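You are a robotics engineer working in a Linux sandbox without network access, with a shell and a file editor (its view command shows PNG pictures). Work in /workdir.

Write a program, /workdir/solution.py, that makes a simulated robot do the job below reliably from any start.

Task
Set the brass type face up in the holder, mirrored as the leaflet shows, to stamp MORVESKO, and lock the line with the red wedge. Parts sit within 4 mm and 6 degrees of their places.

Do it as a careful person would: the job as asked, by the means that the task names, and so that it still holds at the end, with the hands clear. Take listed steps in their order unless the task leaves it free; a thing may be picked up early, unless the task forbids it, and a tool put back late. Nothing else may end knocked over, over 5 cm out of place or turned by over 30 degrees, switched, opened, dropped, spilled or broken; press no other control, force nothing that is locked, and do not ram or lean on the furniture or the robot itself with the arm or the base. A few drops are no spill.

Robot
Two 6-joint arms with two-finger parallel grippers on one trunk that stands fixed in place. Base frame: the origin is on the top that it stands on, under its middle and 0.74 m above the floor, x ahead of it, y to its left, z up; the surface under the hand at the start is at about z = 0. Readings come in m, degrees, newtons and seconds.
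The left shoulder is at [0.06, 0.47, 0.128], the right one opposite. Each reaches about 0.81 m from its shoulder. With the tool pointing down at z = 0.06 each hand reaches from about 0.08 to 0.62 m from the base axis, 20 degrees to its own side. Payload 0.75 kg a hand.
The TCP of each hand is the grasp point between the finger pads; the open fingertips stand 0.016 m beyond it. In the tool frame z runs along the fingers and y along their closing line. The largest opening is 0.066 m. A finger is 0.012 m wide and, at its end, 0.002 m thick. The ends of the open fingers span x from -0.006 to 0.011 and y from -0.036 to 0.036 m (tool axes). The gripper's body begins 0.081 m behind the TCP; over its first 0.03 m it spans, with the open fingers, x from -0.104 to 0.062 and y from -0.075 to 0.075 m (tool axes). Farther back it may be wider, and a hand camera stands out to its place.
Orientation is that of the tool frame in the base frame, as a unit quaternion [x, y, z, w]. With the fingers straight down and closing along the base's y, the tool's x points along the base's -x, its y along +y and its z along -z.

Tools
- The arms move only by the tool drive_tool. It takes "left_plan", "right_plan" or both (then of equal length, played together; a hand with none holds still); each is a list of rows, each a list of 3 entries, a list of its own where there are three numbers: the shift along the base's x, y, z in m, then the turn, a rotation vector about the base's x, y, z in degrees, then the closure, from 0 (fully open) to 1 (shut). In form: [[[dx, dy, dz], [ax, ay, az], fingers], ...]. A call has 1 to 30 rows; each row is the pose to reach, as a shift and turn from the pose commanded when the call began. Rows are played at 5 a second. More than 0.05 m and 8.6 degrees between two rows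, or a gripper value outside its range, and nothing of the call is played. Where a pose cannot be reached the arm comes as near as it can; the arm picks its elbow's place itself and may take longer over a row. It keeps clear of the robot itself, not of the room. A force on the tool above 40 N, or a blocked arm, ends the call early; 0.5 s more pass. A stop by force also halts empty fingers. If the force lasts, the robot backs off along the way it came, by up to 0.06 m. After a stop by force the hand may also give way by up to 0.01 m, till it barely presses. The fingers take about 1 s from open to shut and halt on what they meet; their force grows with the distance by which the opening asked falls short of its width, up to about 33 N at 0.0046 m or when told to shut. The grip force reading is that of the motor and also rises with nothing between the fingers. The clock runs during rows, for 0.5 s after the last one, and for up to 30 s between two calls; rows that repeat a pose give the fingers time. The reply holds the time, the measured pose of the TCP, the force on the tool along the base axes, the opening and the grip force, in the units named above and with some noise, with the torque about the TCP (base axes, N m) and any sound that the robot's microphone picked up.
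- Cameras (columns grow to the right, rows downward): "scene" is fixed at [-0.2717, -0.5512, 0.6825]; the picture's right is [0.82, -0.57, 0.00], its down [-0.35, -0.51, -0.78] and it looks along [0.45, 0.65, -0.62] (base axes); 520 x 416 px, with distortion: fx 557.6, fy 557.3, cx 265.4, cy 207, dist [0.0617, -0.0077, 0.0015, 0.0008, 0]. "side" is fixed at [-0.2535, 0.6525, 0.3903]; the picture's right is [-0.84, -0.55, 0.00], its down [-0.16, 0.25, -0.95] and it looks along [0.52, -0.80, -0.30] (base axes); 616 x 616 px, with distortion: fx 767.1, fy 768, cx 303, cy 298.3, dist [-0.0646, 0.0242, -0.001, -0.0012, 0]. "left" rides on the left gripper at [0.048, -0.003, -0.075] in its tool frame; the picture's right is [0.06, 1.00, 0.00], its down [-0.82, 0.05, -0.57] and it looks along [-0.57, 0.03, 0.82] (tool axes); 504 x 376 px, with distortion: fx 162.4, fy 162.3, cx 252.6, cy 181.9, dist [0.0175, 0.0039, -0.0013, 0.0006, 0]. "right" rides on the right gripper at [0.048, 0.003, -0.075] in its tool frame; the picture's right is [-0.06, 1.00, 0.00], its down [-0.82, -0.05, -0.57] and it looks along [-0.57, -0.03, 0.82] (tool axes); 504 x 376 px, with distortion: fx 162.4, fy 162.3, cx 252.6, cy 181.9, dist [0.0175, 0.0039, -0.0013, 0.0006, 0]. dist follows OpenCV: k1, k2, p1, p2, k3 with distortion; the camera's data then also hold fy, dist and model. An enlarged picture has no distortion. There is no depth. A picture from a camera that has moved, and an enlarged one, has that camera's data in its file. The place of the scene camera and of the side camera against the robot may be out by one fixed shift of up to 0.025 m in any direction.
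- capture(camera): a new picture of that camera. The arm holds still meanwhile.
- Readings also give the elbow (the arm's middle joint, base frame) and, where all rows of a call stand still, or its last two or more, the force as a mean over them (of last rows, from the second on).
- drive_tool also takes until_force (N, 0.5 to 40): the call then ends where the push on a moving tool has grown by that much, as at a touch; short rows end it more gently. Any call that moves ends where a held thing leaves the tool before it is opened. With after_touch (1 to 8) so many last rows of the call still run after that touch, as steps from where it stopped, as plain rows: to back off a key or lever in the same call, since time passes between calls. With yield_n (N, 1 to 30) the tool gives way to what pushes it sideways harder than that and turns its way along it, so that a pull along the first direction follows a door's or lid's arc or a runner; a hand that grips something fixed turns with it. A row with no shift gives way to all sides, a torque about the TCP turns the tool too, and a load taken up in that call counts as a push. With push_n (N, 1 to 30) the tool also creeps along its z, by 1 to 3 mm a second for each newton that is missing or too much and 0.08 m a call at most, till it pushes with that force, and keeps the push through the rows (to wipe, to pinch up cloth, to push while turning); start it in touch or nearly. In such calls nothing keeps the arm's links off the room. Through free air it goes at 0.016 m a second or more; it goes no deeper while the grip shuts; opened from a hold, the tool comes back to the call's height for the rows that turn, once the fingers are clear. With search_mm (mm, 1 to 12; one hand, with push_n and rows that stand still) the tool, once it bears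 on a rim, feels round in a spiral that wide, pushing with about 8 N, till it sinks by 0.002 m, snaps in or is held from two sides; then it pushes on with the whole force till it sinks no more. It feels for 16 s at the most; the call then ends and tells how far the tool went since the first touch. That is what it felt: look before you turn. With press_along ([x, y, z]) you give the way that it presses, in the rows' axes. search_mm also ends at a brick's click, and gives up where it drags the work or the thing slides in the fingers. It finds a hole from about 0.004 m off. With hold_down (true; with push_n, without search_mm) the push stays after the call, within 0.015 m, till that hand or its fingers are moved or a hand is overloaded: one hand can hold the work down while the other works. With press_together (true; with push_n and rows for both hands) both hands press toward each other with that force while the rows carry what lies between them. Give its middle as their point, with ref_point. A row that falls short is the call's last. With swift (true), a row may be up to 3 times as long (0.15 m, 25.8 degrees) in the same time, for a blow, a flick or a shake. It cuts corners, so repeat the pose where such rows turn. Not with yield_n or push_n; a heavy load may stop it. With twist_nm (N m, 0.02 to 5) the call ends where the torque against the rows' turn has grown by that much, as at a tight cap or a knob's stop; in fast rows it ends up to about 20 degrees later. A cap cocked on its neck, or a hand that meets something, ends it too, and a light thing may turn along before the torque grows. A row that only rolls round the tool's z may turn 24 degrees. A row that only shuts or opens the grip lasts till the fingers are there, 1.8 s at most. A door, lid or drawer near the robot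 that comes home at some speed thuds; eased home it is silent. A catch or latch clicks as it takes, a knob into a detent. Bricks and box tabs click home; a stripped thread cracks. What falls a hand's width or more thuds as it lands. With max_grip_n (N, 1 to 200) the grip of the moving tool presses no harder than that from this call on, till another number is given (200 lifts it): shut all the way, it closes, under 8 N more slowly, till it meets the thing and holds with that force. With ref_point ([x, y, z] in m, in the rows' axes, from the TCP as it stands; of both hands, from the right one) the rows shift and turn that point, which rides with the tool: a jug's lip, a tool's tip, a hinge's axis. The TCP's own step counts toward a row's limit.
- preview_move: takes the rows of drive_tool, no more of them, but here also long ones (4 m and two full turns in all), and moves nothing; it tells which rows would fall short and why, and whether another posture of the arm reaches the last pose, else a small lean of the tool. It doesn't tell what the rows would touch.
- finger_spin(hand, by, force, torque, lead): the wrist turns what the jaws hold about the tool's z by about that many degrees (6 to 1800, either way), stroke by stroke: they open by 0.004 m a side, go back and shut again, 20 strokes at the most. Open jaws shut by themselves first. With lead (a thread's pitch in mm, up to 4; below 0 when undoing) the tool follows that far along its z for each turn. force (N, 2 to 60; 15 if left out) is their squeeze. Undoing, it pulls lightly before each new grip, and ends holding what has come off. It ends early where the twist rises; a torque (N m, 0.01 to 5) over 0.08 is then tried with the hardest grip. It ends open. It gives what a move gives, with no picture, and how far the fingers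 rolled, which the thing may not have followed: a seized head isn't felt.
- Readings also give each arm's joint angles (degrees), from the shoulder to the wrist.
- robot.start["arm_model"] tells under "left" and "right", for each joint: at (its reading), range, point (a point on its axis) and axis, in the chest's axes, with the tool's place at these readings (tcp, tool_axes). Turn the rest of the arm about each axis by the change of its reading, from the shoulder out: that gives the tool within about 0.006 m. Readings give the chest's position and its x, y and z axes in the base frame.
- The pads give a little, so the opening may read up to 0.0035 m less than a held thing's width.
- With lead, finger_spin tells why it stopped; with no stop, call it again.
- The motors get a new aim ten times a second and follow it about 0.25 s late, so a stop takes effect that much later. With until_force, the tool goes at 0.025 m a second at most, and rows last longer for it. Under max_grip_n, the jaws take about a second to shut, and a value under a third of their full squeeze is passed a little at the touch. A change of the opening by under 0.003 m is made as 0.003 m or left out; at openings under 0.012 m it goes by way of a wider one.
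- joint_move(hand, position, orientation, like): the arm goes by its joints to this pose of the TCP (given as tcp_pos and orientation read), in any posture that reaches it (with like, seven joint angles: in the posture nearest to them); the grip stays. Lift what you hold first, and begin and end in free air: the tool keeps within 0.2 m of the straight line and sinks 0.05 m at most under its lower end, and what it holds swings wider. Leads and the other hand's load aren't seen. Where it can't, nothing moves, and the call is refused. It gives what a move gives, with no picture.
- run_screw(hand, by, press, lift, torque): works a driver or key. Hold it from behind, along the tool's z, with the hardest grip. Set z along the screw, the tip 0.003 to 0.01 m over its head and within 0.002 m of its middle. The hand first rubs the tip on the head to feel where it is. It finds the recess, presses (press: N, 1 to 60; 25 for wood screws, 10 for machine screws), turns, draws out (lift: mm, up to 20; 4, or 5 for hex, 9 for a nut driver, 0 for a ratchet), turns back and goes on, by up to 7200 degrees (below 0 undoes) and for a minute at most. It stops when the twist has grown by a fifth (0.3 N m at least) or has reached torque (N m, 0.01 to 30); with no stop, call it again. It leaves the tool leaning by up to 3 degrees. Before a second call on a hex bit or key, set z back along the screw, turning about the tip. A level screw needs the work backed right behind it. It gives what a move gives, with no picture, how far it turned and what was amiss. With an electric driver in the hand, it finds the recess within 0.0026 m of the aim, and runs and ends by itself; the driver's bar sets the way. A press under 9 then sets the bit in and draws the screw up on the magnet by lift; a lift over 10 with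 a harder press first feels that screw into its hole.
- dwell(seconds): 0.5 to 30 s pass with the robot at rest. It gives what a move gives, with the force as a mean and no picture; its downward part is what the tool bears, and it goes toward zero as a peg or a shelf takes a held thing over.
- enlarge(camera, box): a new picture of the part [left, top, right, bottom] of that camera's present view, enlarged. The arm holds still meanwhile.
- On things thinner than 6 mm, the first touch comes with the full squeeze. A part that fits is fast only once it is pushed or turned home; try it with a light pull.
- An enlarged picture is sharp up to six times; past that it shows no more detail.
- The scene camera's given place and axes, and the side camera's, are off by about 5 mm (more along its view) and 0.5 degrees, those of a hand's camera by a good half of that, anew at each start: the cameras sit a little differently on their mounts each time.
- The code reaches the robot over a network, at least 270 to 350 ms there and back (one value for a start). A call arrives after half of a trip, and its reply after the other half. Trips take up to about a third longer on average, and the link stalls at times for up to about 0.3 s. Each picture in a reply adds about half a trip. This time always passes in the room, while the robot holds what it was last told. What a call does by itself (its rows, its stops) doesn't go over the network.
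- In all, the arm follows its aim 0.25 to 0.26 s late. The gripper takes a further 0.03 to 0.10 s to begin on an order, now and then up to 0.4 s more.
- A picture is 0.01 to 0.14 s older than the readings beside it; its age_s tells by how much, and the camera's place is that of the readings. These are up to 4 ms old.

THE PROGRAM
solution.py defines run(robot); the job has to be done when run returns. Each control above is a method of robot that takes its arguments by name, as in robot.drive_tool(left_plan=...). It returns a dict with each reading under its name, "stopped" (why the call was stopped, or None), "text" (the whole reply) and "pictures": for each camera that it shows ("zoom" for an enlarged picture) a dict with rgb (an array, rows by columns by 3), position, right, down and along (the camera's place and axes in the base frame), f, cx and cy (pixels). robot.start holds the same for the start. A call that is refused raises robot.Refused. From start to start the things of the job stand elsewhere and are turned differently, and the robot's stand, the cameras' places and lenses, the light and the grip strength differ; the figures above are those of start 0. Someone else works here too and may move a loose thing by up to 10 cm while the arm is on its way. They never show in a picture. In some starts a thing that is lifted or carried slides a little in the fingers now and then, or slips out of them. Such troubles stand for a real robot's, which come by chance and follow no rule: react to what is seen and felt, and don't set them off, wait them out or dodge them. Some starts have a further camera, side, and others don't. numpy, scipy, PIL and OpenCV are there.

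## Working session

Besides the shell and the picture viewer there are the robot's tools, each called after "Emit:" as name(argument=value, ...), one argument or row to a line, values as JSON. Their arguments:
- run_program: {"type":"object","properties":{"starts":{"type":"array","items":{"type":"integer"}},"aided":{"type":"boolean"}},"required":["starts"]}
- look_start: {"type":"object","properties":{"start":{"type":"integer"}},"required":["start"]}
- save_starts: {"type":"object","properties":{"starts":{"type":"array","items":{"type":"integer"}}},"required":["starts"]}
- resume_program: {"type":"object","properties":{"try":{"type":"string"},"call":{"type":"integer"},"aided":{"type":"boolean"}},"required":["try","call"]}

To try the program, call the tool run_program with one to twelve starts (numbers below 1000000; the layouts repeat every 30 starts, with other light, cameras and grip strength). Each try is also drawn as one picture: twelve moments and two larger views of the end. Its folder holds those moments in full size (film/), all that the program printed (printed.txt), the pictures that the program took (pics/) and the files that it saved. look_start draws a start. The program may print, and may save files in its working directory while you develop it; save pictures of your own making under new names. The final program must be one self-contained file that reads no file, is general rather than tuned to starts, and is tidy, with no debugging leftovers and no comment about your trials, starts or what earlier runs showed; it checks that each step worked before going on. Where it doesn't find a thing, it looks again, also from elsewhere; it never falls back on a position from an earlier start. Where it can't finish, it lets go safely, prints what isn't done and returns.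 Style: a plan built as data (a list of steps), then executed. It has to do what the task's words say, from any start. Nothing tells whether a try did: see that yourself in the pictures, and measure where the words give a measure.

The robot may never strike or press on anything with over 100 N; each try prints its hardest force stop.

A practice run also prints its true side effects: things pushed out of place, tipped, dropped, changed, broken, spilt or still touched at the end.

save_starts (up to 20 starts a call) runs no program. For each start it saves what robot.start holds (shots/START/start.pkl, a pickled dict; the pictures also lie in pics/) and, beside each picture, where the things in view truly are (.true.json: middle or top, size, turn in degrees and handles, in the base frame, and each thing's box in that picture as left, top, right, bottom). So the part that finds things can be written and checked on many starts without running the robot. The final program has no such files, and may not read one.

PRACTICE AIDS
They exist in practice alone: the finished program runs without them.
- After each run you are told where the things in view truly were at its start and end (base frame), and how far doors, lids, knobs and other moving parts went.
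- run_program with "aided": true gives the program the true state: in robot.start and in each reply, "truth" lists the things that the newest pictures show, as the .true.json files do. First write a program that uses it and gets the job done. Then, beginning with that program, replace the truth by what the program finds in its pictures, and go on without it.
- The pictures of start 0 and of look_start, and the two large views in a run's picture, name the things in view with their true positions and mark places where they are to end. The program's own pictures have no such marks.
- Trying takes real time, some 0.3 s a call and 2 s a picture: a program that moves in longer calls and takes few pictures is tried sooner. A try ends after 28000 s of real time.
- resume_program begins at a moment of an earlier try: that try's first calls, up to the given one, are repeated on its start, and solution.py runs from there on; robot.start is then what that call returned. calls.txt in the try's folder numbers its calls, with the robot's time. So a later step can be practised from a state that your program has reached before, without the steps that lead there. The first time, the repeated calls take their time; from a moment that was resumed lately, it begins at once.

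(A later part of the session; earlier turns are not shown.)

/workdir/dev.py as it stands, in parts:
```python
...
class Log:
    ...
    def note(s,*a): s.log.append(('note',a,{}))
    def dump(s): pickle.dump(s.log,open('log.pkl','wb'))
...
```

View /workdir/tmp/a.png

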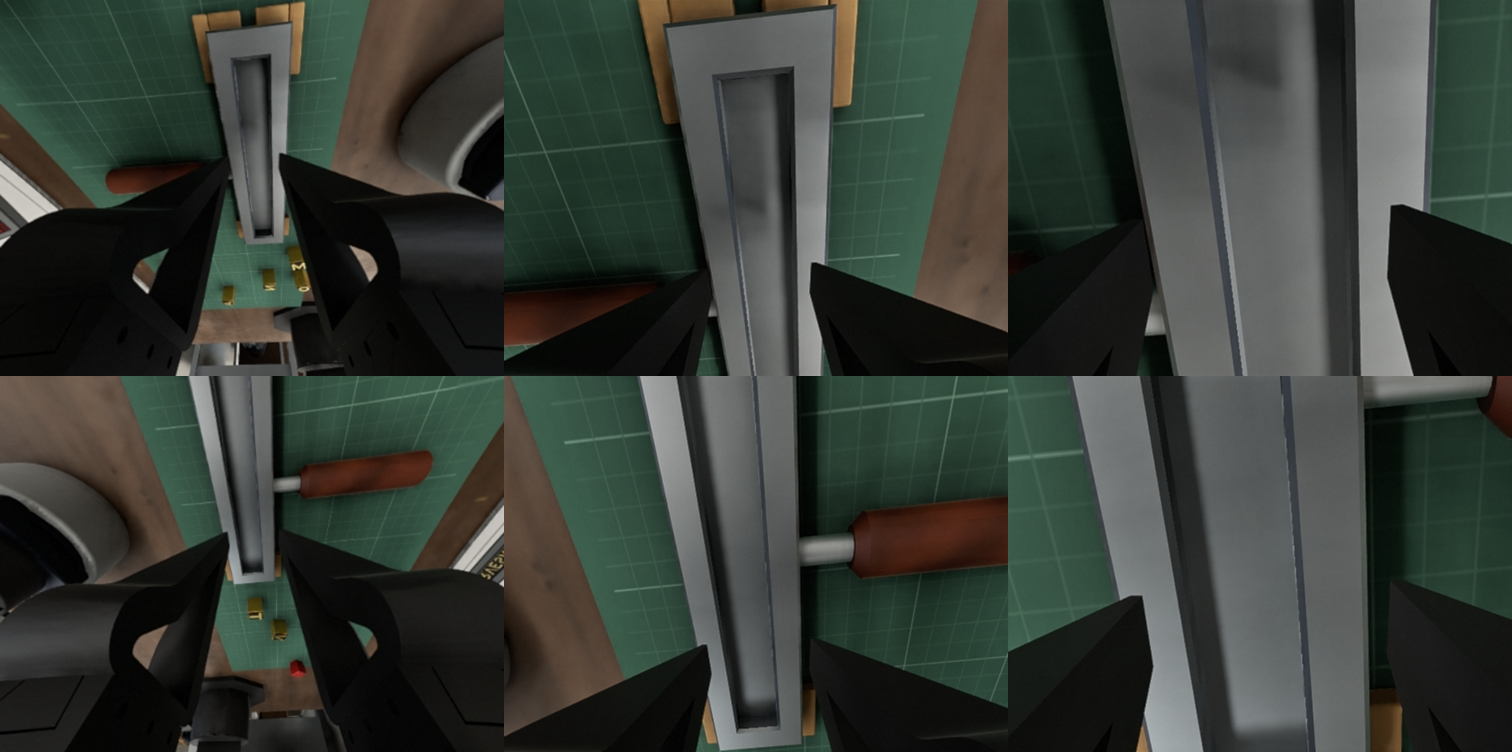

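View /workdir/tmp/b.png

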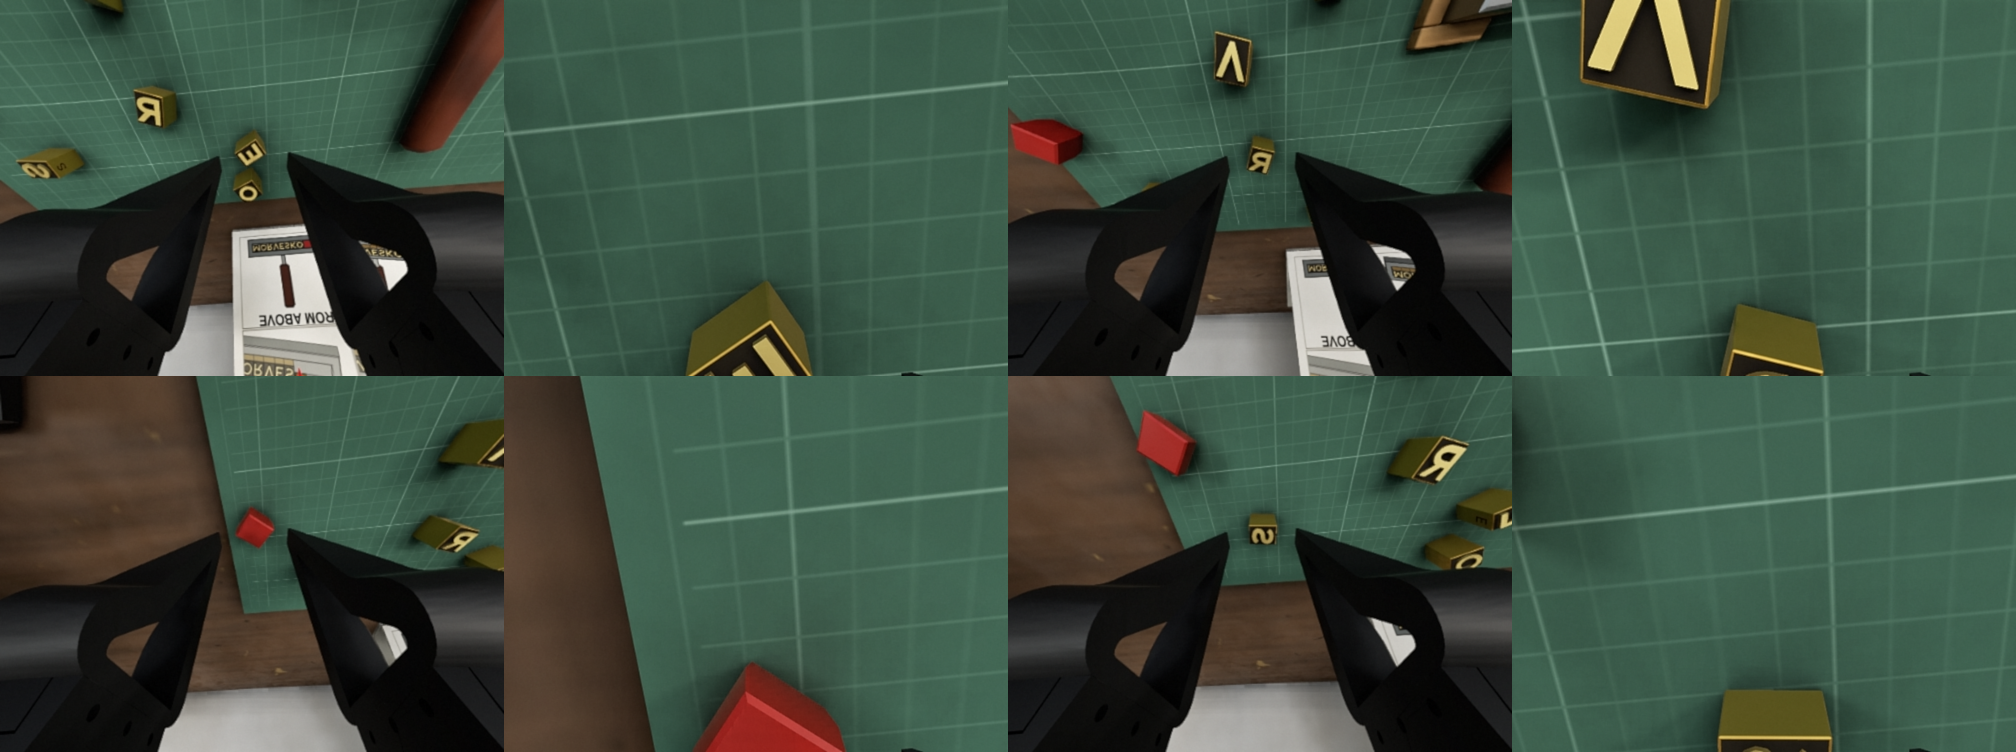

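```bash
cd /workdir; cat > vis.py <<'E'
import numpy as np, cv2
from scipy.spatial.transform import Rotation as Rot
from scipy import ndimage as ndi
MAT_Z=0.012
def rot(v): return Rot.from_rotvec(v).as_matrix()
def frame(R,p):
    T=np.eye(4); T[:3,:3]=R; T[:3,3]=p; return T
class View:
    def __init__(s,pic):
        s.rgb=np.asarray(pic['rgb']); s.h,s.w=s.rgb.shape[:2]
        s.f=np.array([pic['f'],pic.get('fy',pic['f'])]); s.c=np.array([pic['cx'],pic['cy']])
        s.dist=np.asarray(pic.get('dist',np.zeros(5)),float)
        s.read=frame(Rot.from_matrix(np.column_stack([pic['right'],pic['down'],pic['along']])).as_matrix(),pic['position'])
        s.T=s.read.copy()
    def _bend(s,u):
        k1,k2,p1,p2,k3=s.dist; x,y=u[...,0],u[...,1]; r=x*x+y*y; g=1+r*(k1+r*(k2+r*k3))
        return np.stack([x*g+2*p1*x*y+p2*(r+2*x*x),y*g+p1*(r+2*y*y)+2*p2*x*y],-1)
    def rays(s,px):
        d=(np.asarray(px,float)-s.c)/s.f; u=d.copy()
        if s.dist.any():
            for _ in range(8): u+=(d-s._bend(u))*0.9
        return np.concatenate([u,np.ones(u.shape[:-1]+(1,))],-1)
    def pix(s,pc):
        return s._bend(pc[...,:2]/np.maximum(pc[...,2:],1e-3))*s.f+s.c
    def project(s,P,T=None):
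        T=s.T if T is None else T
        return s.pix((np.asarray(P)-T[:3,3])@T[:3,:3])
    def on_plane(s,px,z):
        d=s.rays(px)@s.T[:3,:3].T
        return s.T[:3,3]+d*((z-s.T[2,3])/np.minimum(d[...,2:],-1e-3))
def green_mask(rgb):
    a=cv2.GaussianBlur(rgb.astype(np.float32),(0,0),1.0)+3
    r,g,b=a[...,0],a[...,1],a[...,2]
    return (g>1.13*r)&(g>1.02*b)&(g>22)&(b>0.6*g)
def ridges(v):
    mask=cv2.erode(green_mask(v.rgb).astype(np.uint8),np.ones((7,7),np.uint8),borderValue=0)>0
    I=np.log(v.rgb.astype(np.float32).mean(2)+8)
    sg=1.0 if v.f[0]<250 else 1.5
    G=lambda o,im=I:ndi.gaussian_filter(im,sg,order=o)
    Ix,Iy,Ixx,Iyy,Ixy=G((0,1)),G((1,0)),G((0,2)),G((2,0)),G((1,1))
    lam=0.5*(Ixx+Iyy)-np.hypot(0.5*(Ixx-Iyy),Ixy)
    a=ndi.gaussian_filter(Ixx-Iyy,1.5); b=ndi.gaussian_filter(2*Ixy,1.5)
    th=0.5*np.arctan2(-b,-a); nx,ny=np.cos(th),np.sin(th)
    cur=Ixx*nx*nx+2*Ixy*nx*ny+Iyy*ny*ny
    t=-(Ix*nx+Iy*ny)/np.minimum(cur,-1e-9)
    st=np.hypot(a,b)*sg*sg
    ok=mask&(np.abs(t)<0.55)&(cur<0)&(st>0.002)
    y,x=np.nonzero(ok)
    px=np.stack([x+t[ok]*nx[ok],y+t[ok]*ny[ok]],-1); tang=np.stack([-ny[ok],nx[ok]],-1)
    return px,tang,st[ok]
def grid_pose(v,T0,phase=None,dbg=None):
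    """Camera pose against the mat's ruling."""
    px,tang,st=ridges(v)
    if len(px)<150: return None
    a=v.rays(px); n=np.cross(a,v.rays(px+tang)); n/=np.linalg.norm(n,axis=1,keepdims=True)
    ah=a/np.linalg.norm(a,axis=1,keepdims=True)
    R=T0[:3,:3].copy(); w0=np.minimum(st/0.01,1.5)**1.5
    for sc in (0.2,0.14,0.1,0.07,0.05,0.035,0.03,0.03):
        nw=n@R.T; aw=ah@R.T
        e=nw[:,:2]/np.sqrt(np.maximum(1-aw[:,:2]**2,0.05)); k=np.argmin(np.abs(e),1); i=np.arange(len(k))
        r=e[i,k]; J=np.cross(nw,np.eye(3)[k])/np.sqrt(np.maximum(1-aw[i,k]**2,0.05))[:,None]
        w=w0/(1+(r/sc)**2)**2*(aw[:,2]<-0.35)
        R=rot(-np.linalg.solve(J.T@(J*w[:,None])+np.eye(3)*0.05,J.T@(w*r)))@R
    keep=(np.abs(r)<0.15)&(aw[:,2]<-0.35)
    a,k,st,w0=a[keep],1-k[keep],st[keep],w0[keep]; i=np.arange(len(k))
    if min((k==0).sum(),(k==1).sum())<40: return None
    d=a@R.T; u=(d[:,:2]/-d[:,2:])[i,k]
    h0=T0[2,3]-MAT_Z
    hs=h0*np.exp(np.arange(-0.16,0.16,0.002))
    wc=w0*np.exp(-np.sum((d[:,:2]/d[:,2:])**2,1)/1.5)
    E=np.exp(2j*np.pi*hs[:,None]*u[None]/0.01)*wc
    S=np.stack([E[:,k==j].sum(1) for j in (0,1)],1); best=np.argmax(np.abs(S).sum(1))
    p=np.append(-np.angle(S[best])/(2*np.pi)*0.01,MAT_Z+hs[best])
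    for sc in (0.002,0.0015,0.001,0.0007,0.0005,0.0004,0.0003,0.0003):
        d=a@R.T; h=p[2]-MAT_Z; off=h*d/-d[:,2:]; c=(p+off)[i,k]
        r=c-np.round(c/0.01)*0.01
        g=np.eye(3)[k]; g[:,2]=off[i,k]/h
        dist=np.linalg.norm(off,axis=1)*np.linalg.norm(g,axis=1)/0.13
        J=np.hstack([np.cross(off,g),g])/dist[:,None]; r=r/dist
        w=w0/(1+(r/sc)**2)**2
        H=J.T@(J*w[:,None]); x=-np.linalg.solve(H+np.eye(6)*1e-7,J.T@(w*r))
        R=rot(x[:3])@R; p=p+x[3:]
    good=np.abs(r)<0.0005
    share=float((w0*good).sum()/w0.sum())
    line=np.round(c/0.01).astype(int); contrast=[]
    for j in (0,1):
        m=[np.sum(st[s]**2)/(np.sum(st[s])+0.1) for s in (good&(k==j)&(line%5==q) for q in range(5))]
        q=int(np.argmax(m)); p[j]-=q*0.01; contrast.append(m[q]/max(sorted(m)[-2],1e-6))
    if phase is not None:
        p[:2]+=phase
        p[:2]+=np.round((T0[:2,3]-p[:2])/0.05)*0.05
    cov=np.linalg.inv(H+np.eye(6)*1e-7)*np.average(r**2,weights=w)
    return dict(T=frame(R,p),share=share,contrast=contrast,n=int(good.sum()),rms=float(np.sqrt(np.average(r**2,weights=w))),sd=np.sqrt(np.diag(cov)))
E
cat > tmp/t1.py <<'E'
import sys; sys.path.insert(0,'/workdir')
from vis import *
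import pickle,time
np.set_printoptions(precision=2,suppress=True,linewidth=200)
L=pickle.load(open(sys.argv[1],'rb'))
for j,(n,k,o) in enumerate(L):
    if n not in('capture','enlarge'): continue
    for c,p in o['pictures'].items():
        v=View(p); t=time.time(); g=grid_pose(v,v.read,np.array([0.026,0.022]))
        if g is None: print(j,c,None); continue
        T=g['T']
        print(j,c,int(v.f[0]),'p',T[:3,3]*1000,'dp',(T[:3,3]-v.read[:3,3])*1000,'dr',Rot.from_matrix(T[:3,:3]@v.read[:3,:3].T).as_rotvec(degrees=True),'sh %.2f n %d rms %.3f'%(g['share'],g['n'],g['rms']*1000),np.array(g['contrast']),g['sd'][3:]*1000,'%.2f'%(time.time()-t))
E
python3 tmp/t1.py runs/004_start0/log.pkl
```

```text
6 right 162 p [189.71 -52.95 137.44] dp [18.61 -4.15 -6.16] dr [-2.47 -4.1  -1.82] sh 0.43 n 1326 rms 0.179 [1.57 1.02] [0.07 0.04 0.05] 0.09
7 zoom 328 p [150.27 -39.16 140.67] dp [-20.83   9.64  -2.83] dr [ 0.09  0.36 -1.62] sh 0.90 n 3605 rms 0.097 [3.06 3.07] [0.02 0.03 0.01] 0.09
8 zoom 786 p [181.77 -40.36 140.25] dp [10.67  8.54 -3.15] dr [ 0.52  0.98 -1.63] sh 0.75 n 1165 rms 0.130 [1.09 3.24] [0.14 0.15 0.06] 0.05
13 right 162 p [157.67  57.23 154.53] dp [-19.23  12.33  -2.67] dr [ 0.61  0.2  -1.59] sh 0.90 n 2355 rms 0.120 [1.25 3.23] [0.04 0.04 0.02] 0.05
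14 zoom 328 p [157.49  58.04 154.61] dp [-19.41  13.14  -2.49] dr [ 0.38  0.22 -1.63] sh 0.88 n 3583 rms 0.111 [2.14 3.92] [0.03 0.03 0.01] 0.07
15 zoom 786 p [157.41  57.47 154.82] dp [-19.49  12.57  -2.18] dr [ 0.59  0.17 -1.76] sh 0.72 n 1475 rms 0.125 [1.14 2.72] [0.14 0.15 0.06] 0.05
19 right 162 p [215.89 -90.19 139.82] dp [-21.21  10.11  -1.28] dr [-3.23  0.44 -1.69] sh 0.43 n 2590 rms 0.218 [3.04 1.04] [0.11 0.05 0.04] 0.09
20 zoom 662 p [213.89 -88.04 136.86] dp [-23.11  12.26  -4.14] dr [ 0.21 -0.39 -1.63] sh 0.67 n 5841 rms 0.101 [3.26 2.14] [0.04 0.03 0.01] 0.18
23 right 162 p [ 181.24 -142.65  130.91] dp [-21.36  12.85  -3.29] dr [ 0.19  0.45 -1.62] sh 0.93 n 5676 rms 0.096 [1.35 2.27] [0.02 0.01 0.01] 0.08
24 zoom 662 p [ 181.34 -142.98  131.16] dp [-21.26  12.52  -3.04] dr [ 0.26  0.6  -1.63] sh 0.63 n 4922 rms 0.053 [2.75 2.59] [0.02 0.01 0.01] 0.12
27 right 162 p [ 160.71 -283.72  132.79] dp [-21.69  12.68  -4.01] dr [ 0.29  0.17 -1.66] sh 0.88 n 3242 rms 0.102 [3.22 3.03] [0.02 0.02 0.02] 0.06
28 zoom 662 p [ 158.97 -275.25  133.9 ] dp [-23.43  21.15  -2.8 ] dr [-3.68 -0.55 -2.05] sh 0.67 n 4237 rms 0.128 [3.06 1.31] [0.09 0.08 0.03] 0.11
31 right 162 p [ 214.69 -237.32  130.98] dp [-21.61  11.78  -3.82] dr [ 0.46  0.3  -1.61] sh 0.91 n 3727 rms 0.098 [2.66 2.68] [0.02 0.02 0.01] 0.06
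32 zoom 662 p [ 213.04 -238.19  130.08] dp [-23.36  10.91  -4.72] dr [ 0.8  -0.5  -1.51] sh 0.69 n 5674 rms 0.082 [3.31 2.61] [0.03 0.02 0.01] 0.13
```

```bash
cd /workdir; cat > tmp/t2.py <<'E'
import sys; sys.path.insert(0,'/workdir')
from vis import *
import pickle,time
L=pickle.load(open('runs/004_start0/log.pkl','rb'))
out=[]
for j in (19,28):
    p=list(L[j][2]['pictures'].values())[0]
    v=View(p); px,tang,st=ridges(v)
    im=cv2.resize(v.rgb,None,fx=2,fy=2,interpolation=cv2.INTER_CUBIC)
    im2=im*0
    for q,s in zip(px,st):
        im2[int(q[1]*2+1),int(q[0]*2+1)]=min(255,60+s*8000)
    out.append(np.hstack([im,im2]))
cv2.imwrite('tmp/a.png',np.vstack(out)[...,::-1])
E
python3 tmp/t2.py
```

```text
(no output)
```

View /workdir/tmp/a.png

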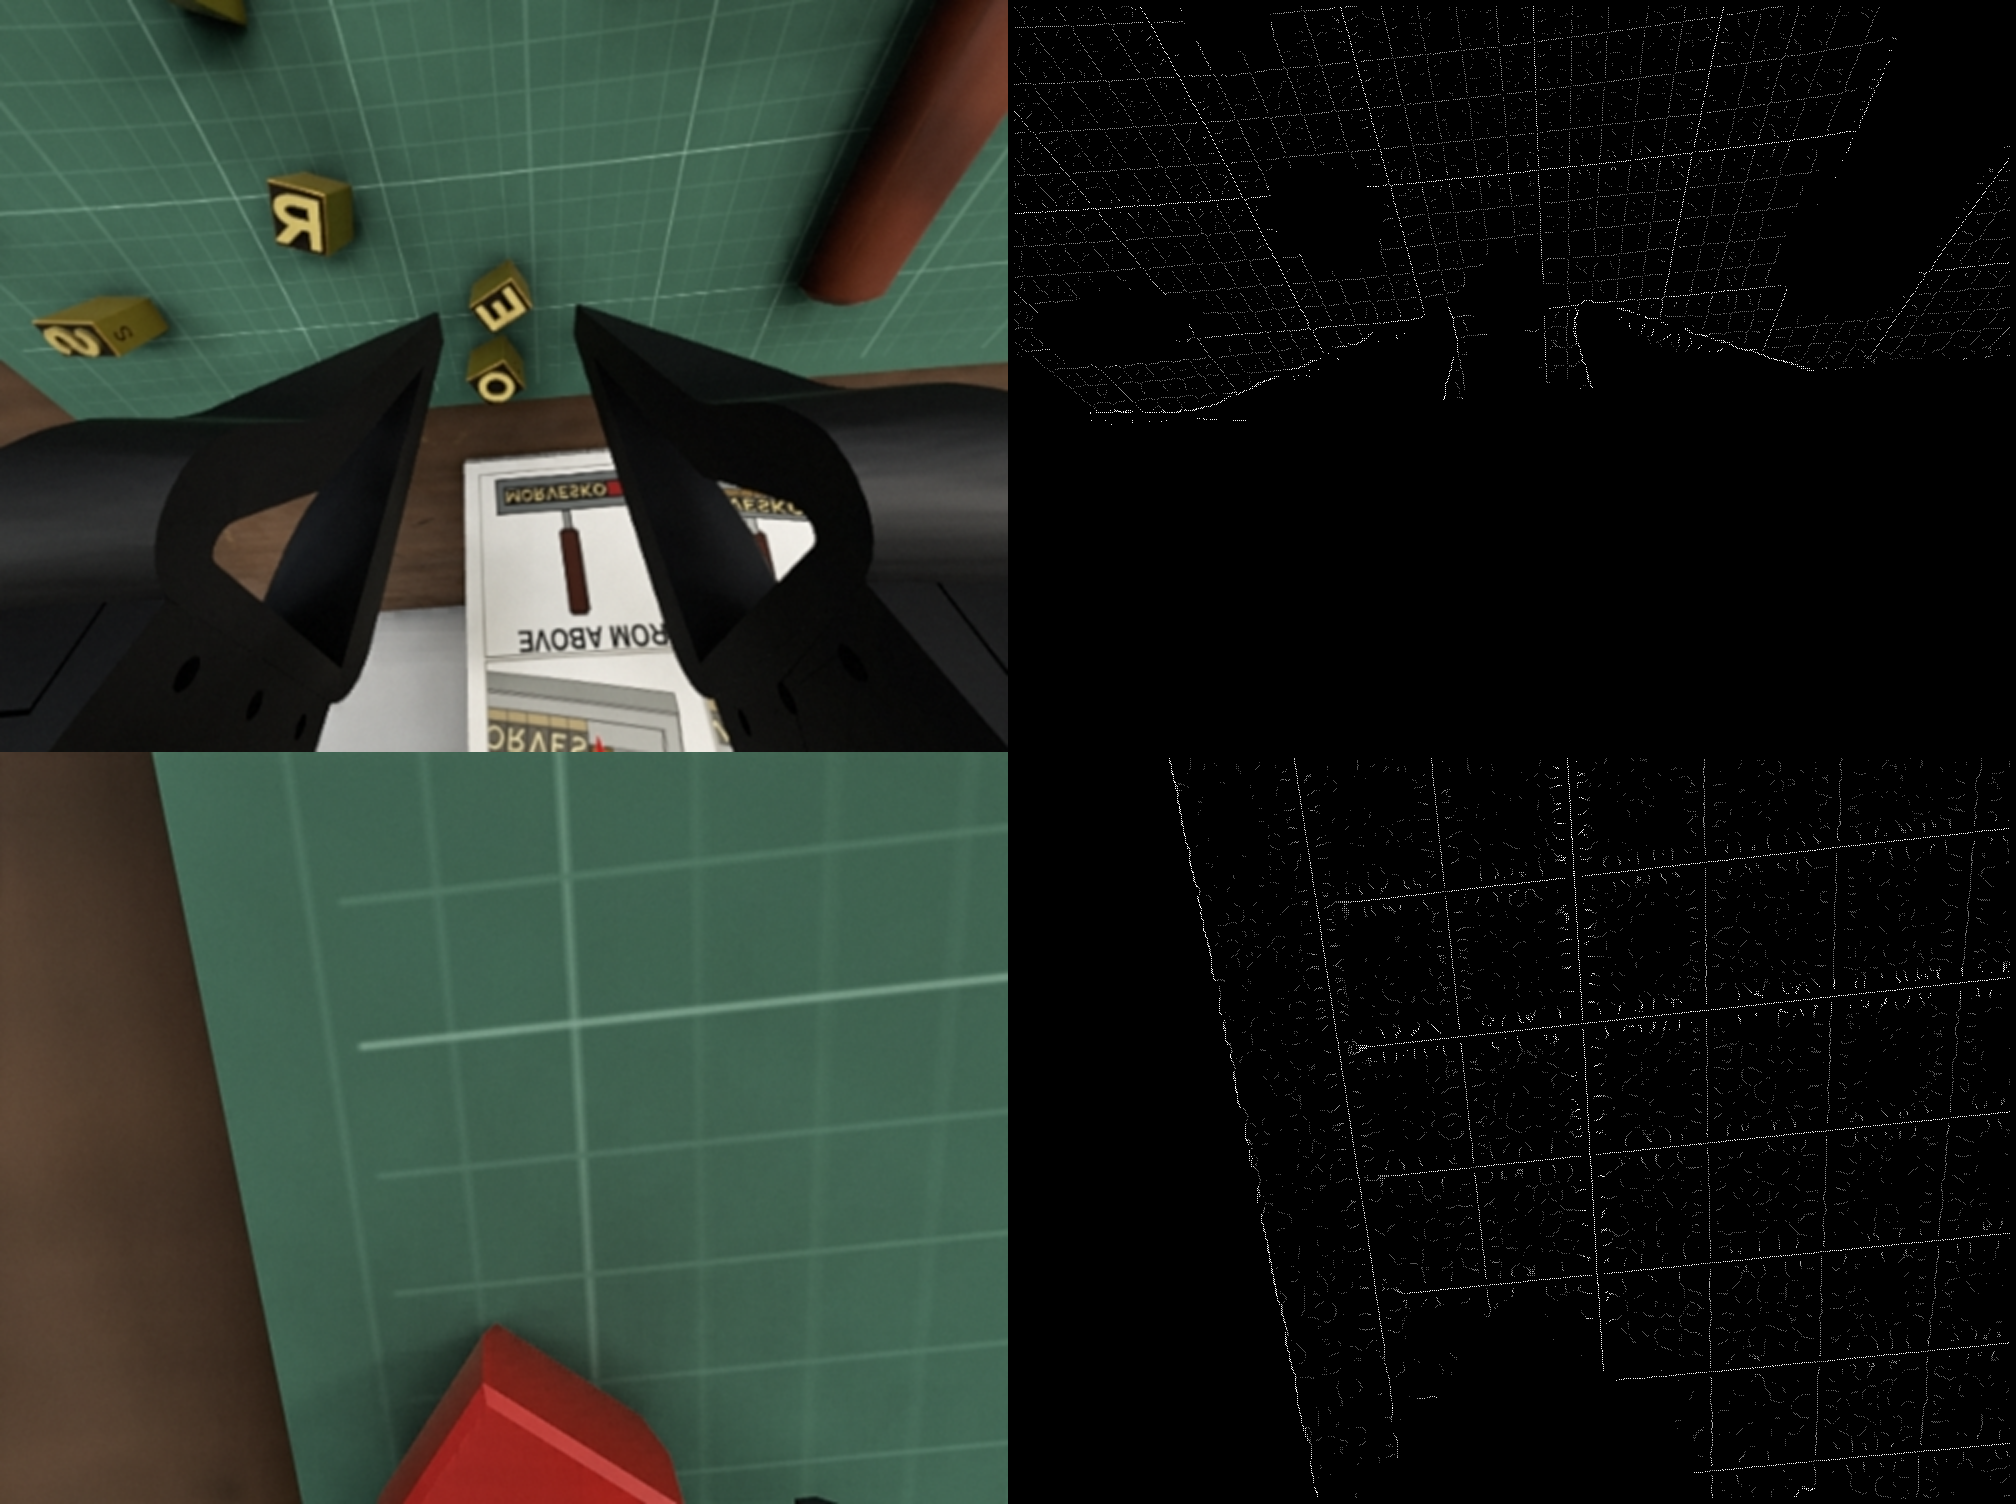

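```bash
cd /workdir; cat > kin.py <<'E'
import numpy as np
from scipy.spatial.transform import Rotation as Rot
from vis import rot, frame
J6=[0,1,3,4,5,6]
class Chain:
    def __init__(s,start,h):
        m=start['arm_model'][h]; A=np.array(start['chest axes']).T; c=np.array(start['chest position'])
        s.q0=np.radians(np.array(m['at'])[J6]); s.rng=np.radians(np.array(m['range'])[J6])
        s.pt=np.array(m['point'])[J6]@A.T+c; s.ax=np.array(m['axis'])[J6]@A.T; s.ax/=np.linalg.norm(s.ax,axis=1,keepdims=True)
        s.T0=frame(Rot.from_matrix(A@np.array(m['tool_axes']).T).as_matrix(),A@np.array(m['tcp'])+c)
    def fk(s,q,full=False):
        T=np.eye(4); P=[];A=[]
        for p,a,d in zip(s.pt,s.ax,q-s.q0):
            P.append(T[:3,:3]@p+T[:3,3]); A.append(T[:3,:3]@a)
            R=rot(a*d); T=T@frame(R,p-R@p)
        T=T@s.T0
        if not full: return T
        P,A=np.array(P),np.array(A)
        return T,np.vstack([np.cross(A,T[:3,3]-P).T,A.T]),P
    def ik(s,T,q):
        q=np.array(q,float)
        for _ in range(40):
            F,J,_p=s.fk(q,True); e=delta(T,F)
            if np.abs(e).max()<1e-7: break
            W=np.array([1,1,1,.2,.2,.2]); Jw=J*W[:,None]
            d=np.linalg.solve(Jw.T@Jw+1e-7*np.eye(6),Jw.T@(e*W)); q+=d*min(1,0.4/np.abs(d).max())
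        return q
def delta(A,B):
    return np.concatenate([A[:3,3]-B[:3,3],Rot.from_matrix(A[:3,:3]@B[:3,:3].T).as_rotvec()])
def rpose(r,h): return frame(Rot.from_quat(r[h+'_orientation']).as_matrix(),r[h+'_tcp_pos'])
def rq(r,h): return np.radians(np.array(r[h+'_joint angles'])[J6])
E
cat > tmp/t3.py <<'E'
import sys; sys.path.insert(0,'/workdir')
from kin import *
import pickle
np.set_printoptions(precision=2,suppress=True,linewidth=200)
L=pickle.load(open('runs/004_start0/log.pkl','rb'))
h='right'; ch=Chain(L[0][2],h); C=rpose(L[0][2],h)
for j,(n,k,o) in enumerate(L):
    if n=='drive_tool' and h+'_plan' in k:
        row=k[h+'_plan'][-1]; C=frame(rot(np.radians(row[1]))@C[:3,:3],C[:3,3]+row[0])
        q=rq(o,h); T=rpose(o,h); e=delta(ch.fk(q),T); qr=ch.ik(T,q); qc=ch.ik(C,q)
        if j<34 or j%2==0 and j<64: print(j,'fk',e[:3]*1000,np.degrees(e[3:]),'q',np.degrees(qr),'cmd-q',np.degrees(qc-qr))
print(L[1][2].keys()); print(L[6][2].keys())
E
python3 tmp/t3.py
```

```text
2 fk [ 0.24 -0.02  0.66] [ 0.04 -0.08  0.02] q [76.6  25.15 69.34 -0.53 85.97 76.71] cmd-q [-0.33  0.76 -1.03  0.47 -0.2  -0.48]
3 fk [ 0.06 -0.18  0.06] [ 0.01 -0.07  0.03] q [ 75.69  27.56  65.81   1.36  87.86 -14.58] cmd-q [ 0.23 -0.1   0.15 -0.9  -0.76  0.32]
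4 fk [ 0.29 -0.39 -0.09] [ 0.01  0.02 -0.02] q [ 75.85  29.16  77.38   0.28  73.07 -13.86] cmd-q [ 0.63 -0.08  1.28 -1.25 -1.46  0.66]
5 fk [-0.18 -0.02  0.11] [ 0.06 -0.04 -0.01] q [ 76.47  29.16  78.82  -0.28  72.09 -13.65] cmd-q [ 0.41 -0.05  0.94 -0.98 -1.17  0.54]
9 fk [ 0.07  0.04 -0.07] [ 0.02  0.07 -0.02] q [76.54 27.59 69.   -0.77 85.81 76.22] cmd-q [-0.16 -1.03 -0.96  0.53  0.52 -0.07]
10 fk [-0.53 -0.09 -0.05] [-0.03  0.08  0.06] q [ 76.67  27.41  67.47  -1.27  87.17 113.44] cmd-q [ 0.22 -1.68 -1.48 -0.2   0.55 53.61]
11 fk [-0.64  0.21 -0.25] [-0.06 -0.04  0.02] q [ 76.7   27.35  69.54  -1.25  84.36 123.31] cmd-q [  0.59   0.16   7.44  -1.05 -10.27  97.99]
12 fk [-0.01 -0.24  0.11] [-0.01 -0.07 -0.02] q [ 76.68  27.86  78.32  -1.33  73.23 167.33] cmd-q [ 0.81  3.74  4.12 -1.49 -8.55 98.26]
16 fk [ 0.35 -0.45 -0.33] [-0.06  0.01 -0.04] q [76.15 27.62 68.5   0.61 85.92 75.71] cmd-q [  0.03  -0.2    7.29   0.24 -10.37  96.88]
17 fk [-0.47 -0.    0.06] [0.09 0.07 0.04] q [58.1  19.57 94.9   0.78 65.56 58.19] cmd-q [  0.3    2.91   4.61   0.72 -10.58  96.32]
18 fk [-0.56 -0.28 -0.58] [-0.08  0.02 -0.01] q [58.44 19.5  95.08  0.43 64.45 58.22] cmd-q [  0.5    3.85   4.45   0.26 -10.36  96.8 ]
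21 fk [-0.48 -0.12 -0.3 ] [-0.1  -0.04  0.08] q [ 58.7   10.19 110.85  -0.    59.5   58.43] cmd-q [  0.38   4.28   4.67   0.29 -11.52  96.92]
22 fk [-0.39  0.1  -0.33] [-0.04 -0.03 -0.02] q [ 58.71   9.87 111.16  -0.05  59.34  58.47] cmd-q [  0.17   3.97   4.9    0.39 -11.8   96.87]
25 fk [-0.31 -0.57 -0.16] [ 0.05  0.02 -0.01] q [ 45.08 -12.29 136.05   0.04  55.46  44.9 ] cmd-q [  0.23   6.92   6.07   1.49 -14.96  96.18]
26 fk [-0.02 -0.29 -0.34] [ 0.05 -0.09 -0.05] q [ 45.22 -12.34 137.26   0.14  54.38  45.44] cmd-q [  0.49   8.36   5.25   1.41 -14.85  96.13]
29 fk [-0.02  0.05 -0.16] [ 0.   -0.05 -0.03] q [ 45.17   0.9  123.56   0.14  55.97  44.82] cmd-q [ -0.22   6.81   3.91   1.22 -12.35  95.85]
30 fk [-0.12 -0.16 -0.21] [ 0.02 -0.06 -0.02] q [ 44.29   1.04 122.9    0.23  56.42  44.35] cmd-q [  0.08   6.57   4.02   1.02 -12.55  96.05]
33 fk [-0.06 -0.28 -0.42] [ 0.02 -0.06  0.08] q [ 44.21   1.13 122.77   0.23  56.46  44.27] cmd-q [ -0.04   6.65   3.92   1.02 -12.52  95.94]
34 fk [-0.18  0.02 -0.27] [ 0.02 -0.06  0.08] q [ 43.96   1.42 122.51   0.23  56.43  44.02] cmd-q [  0.03   6.51   3.94   1.03 -12.4   95.99]
36 fk [ 0.18  0.1  -0.17] [-0.02 -0.13  0.08] q [ 43.64   1.59 122.27   0.33  56.42  43.65] cmd-q [ -0.04   6.66   3.71   0.95 -12.24  95.98]
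38 fk [ 0.19  0.11 -0.23] [ 0.09 -0.   -0.09] q [ 43.25   2.17 121.78   0.22  56.41  43.2 ] cmd-q [ -0.01   6.4    3.73   1.06 -12.07  96.06]
40 fk [-0.01  0.01 -0.33] [ 0.09 -0.    0.02] q [ 43.24   2.2  121.73   0.22  56.44  43.3 ] cmd-q [  0.37   6.05   4.26   1.05 -12.26  96.33]
42 fk [-0.04 -0.18 -0.03] [ 0.08 -0.12  0.04] q [ 43.61   2.3  121.66   0.32  56.48  43.73] cmd-q [  0.38   5.63   4.79   0.94 -12.45  96.28]
44 fk [-0.28 -0.07 -0.33] [ 0.01  0.08 -0.08] q [ 44.02   2.17 122.46   0.22  56.22  44.08] cmd-q [  0.35   5.44   4.46   1.03 -12.34  96.32]
46 fk [ 0.   -0.19 -0.12] [ 0.08  0.01 -0.08] q [ 44.07   2.13 122.53   0.22  56.18  44.13] cmd-q [ -0.08   5.8    3.92   1.04 -12.16  95.88]
48 fk [-0.05  0.07 -0.03] [0.06 0.03 0.02] q [ 43.72   2.11 122.28   0.23  56.13  43.79] cmd-q [ -0.12   6.15   3.7    1.05 -11.95  95.84]
50 fk [-0.5   0.11 -0.16] [-0.03 -0.    0.12] q [ 43.21   2.22 121.84   0.33  56.23  43.22] cmd-q [  0.03   6.36   3.67   0.96 -11.89  96.04]
52 fk [-0.26  0.31 -0.  ] [-0.   -0.03  0.14] q [ 43.21   2.61 121.29   0.33  56.22  43.33] cmd-q [  0.41   6.27   3.76   0.94 -11.74  96.33]
54 fk [-0.35 -0.07 -0.48] [-0.08  0.04  0.04] q [ 43.65   2.95 120.75   0.33  56.41  43.77] cmd-q [  0.36   6.24   3.84   0.92 -11.79  96.29]
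56 fk [-0.2   0.04 -0.15] [-0.08 -0.07  0.04] q [ 44.     3.3  120.36   0.43  56.53  44.07] cmd-q [  0.39   6.19   3.77   0.8  -11.76  96.38]
58 fk [-0.2  -0.06 -0.25] [-0.08 -0.07  0.04] q [ 44.02   3.3  120.34   0.43  56.56  44.08] cmd-q [ -0.01   5.88   4.26   0.82 -11.93  95.98]
60 fk [-0.22 -0.42 -0.28] [0.06 0.03 0.02] q [ 43.77   3.36 120.66   0.22  56.5   43.83] cmd-q [ -0.14   5.52   4.39   1.04 -12.02  95.83]
62 fk [ 0.14 -0.14  0.27] [-0.03  0.02  0.02] q [ 43.23   3.21 121.25   0.31  56.31  43.25] cmd-q [  0.     5.36   4.26   0.98 -11.97  96.01]
dict_keys(['stopped', 'text', 't', 'left_tcp_pos', 'left_orientation', 'left_force', 'left_ft_torque', 'left_gripper_width', 'left_gripper_force', 'left_joint angles', 'left_elbow', 'right_tcp_pos', 'right_orientation', 'right_force', 'right_ft_torque', 'right_gripper_width', 'right_gripper_force', 'right_joint angles', 'right_elbow', "left joints allow a turn about the tool's z of", 'chest position', 'chest axes', 'truth', 'pictures'])
dict_keys(['stopped', 'text', 'taken', 'truth', 'pictures'])
```

```bash
cd /workdir; cat >> kin.py <<'E'
def down(yaw=0.0,tilt=0.0):
    return rot([0,0,np.radians(yaw)])@np.diag([-1.,1,-1])@rot([0,np.radians(tilt),0])
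class Arm:
    def __init__(s,rb,h):
        s.rb=rb; s.h=h; s.ch=Chain(rb.start,h); s.cmd=rpose(rb.start,h); s.grip=0.0; s.qc=s.ch.q0.copy()
    @property
    def T(s): return rpose(s.rb.last,s.h)
    @property
    def q(s): return s.ch.ik(s.T,rq(s.rb.last,s.h))
    def solve(s,T,seed=None):
        best=None
        q=s.q if seed is None else seed
        for k in range(3):
            q=s.ch.ik(T,q)
        q[5]=(q[5]+np.pi)%(2*np.pi)-np.pi
        return q
    def rows(s,Ts):
        out=[]
        for T in Ts:
            d=delta(T,s.cmd); out.append([d[:3].tolist(),np.degrees(d[3:]).tolist(),s.grip])
        return out
    def send(s,Ts,**kw):
        while len(Ts):
            n=1
            while n<min(30,len(Ts)) and np.linalg.norm(delta(Ts[n],s.cmd)[3:])<2.9: n+=1
            r=s.rb.drive_tool(**{s.h+'_plan':s.rows(Ts[:n])},**kw); s.cmd=Ts[n-1]; Ts=Ts[n:]
            if r['stopped'] or 'out of reach' in r['text']:
                print('!!',r['stopped'],[l for l in r['text'].split('\n') if 'reach' in l]); s.cmd=s.T; break
        s.qc=s.ch.ik(s.cmd,s.q)
        return r
    def path(s,q1,step=0.035):
        q0=s.qc; A=s.cmd; B=s.ch.fk(q1)
        n=int(max(1,np.ceil(np.linalg.norm(A[:3,3]-B[:3,3])/step),np.ceil((np.abs(q1-q0)[[0,3,5]].sum()+abs((q1-q0)[[1,2,4]].sum()))/np.radians(7.5))))
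        out=[]
        for i in range(1,n+1):
            T=s.ch.fk(q0+(q1-q0)*i/n); T[:3,3]=A[:3,3]+(B[:3,3]-A[:3,3])*i/n; out.append(T)
        return out
    def goto(s,p,R,hold=1):
        q=s.solve(frame(R,p)); P=s.path(q); return s.send(P+[P[-1]]*hold)
E
cat > solution.py <<'E'
import sys; sys.path.insert(0,'/workdir')
from dev import Log
from kin import *
import time
def run(robot):
    rb=Log(robot); rng=np.random.default_rng(1)
    tr={t['name']:t for t in robot.start['truth']}
    bx,by,_=tr['foil type board']['centre']
    try:
        A={h:Arm(rb,h) for h in ('left','right')}
        for h,sg in (('left',1),('right',-1)):
            A[h].goto([0.25,sg*0.33,0.22],down(0))
        for h,sg in (('left',1),('right',-1)):
            a=A[h]
            a.grip=0.0
            a.goto([bx-0.02,by+sg*0.2,0.10],down(0))
            for g in (0.0,0.55,1.0):
                a.grip=g; a.send([a.cmd]*6); rb.note('fing',h,g)
                rb.enlarge(camera=h,box=[180,100,324,208])
            a.grip=0.3
            for k in range(14):
                p=[bx+rng.uniform(-0.08,0.04),by+sg*rng.uniform(-0.07,0.3),rng.uniform(0.075,0.11)]
                yaw=rng.uniform(-100,100) if p[0]>0.22 or abs(p[1])>0.18 else rng.uniform(-60,60)
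                if k>9 and abs(p[1])>0.15: yaw=sg*rng.uniform(100,170)
                R=down(yaw,rng.uniform(-8,8) if k%3==2 else 0)
                q=a.solve(frame(R,p))
                if abs(q[5])>2.9: continue
                a.goto(p,R); rb.note('pose',h)
                rb.capture(camera=h)
            a.goto([bx-0.05,by,0.085],down(-sg*70))
            q0=a.qc.copy()
            rb.note('tri',h)
            for u in list(np.arange(0.4,2.5,0.4))+list(np.arange(2.0,-2.5,-0.4))+list(np.arange(-2,0.1,0.4)):
                a.send([a.ch.fk(q0+np.radians(u)*np.array([.6,1,-1,1,1,1]))]); rb.note('c',h,a.qc.copy())
            rb.note('dither',h)
            for k in range(5):
                q1=q0+np.radians(rng.uniform(-1,1,6))
                amp=np.linspace(1.6,0,12+2*(k%2)*6)
                Ts=[a.ch.fk(q1+np.radians(m)*(-1)**(i//(1+k%2))*np.array([.5,1,-1,1,1,1])) for i,m in enumerate(amp)]
                a.send(Ts); rb.note('c',h,a.qc.copy())
                rb.dwell(seconds=2); rb.note('c',h,a.qc.copy())
            a.goto([0.25,sg*0.33,0.22],down(0))
    finally:
        rb.dump()
E
```

```text
(no output)
```

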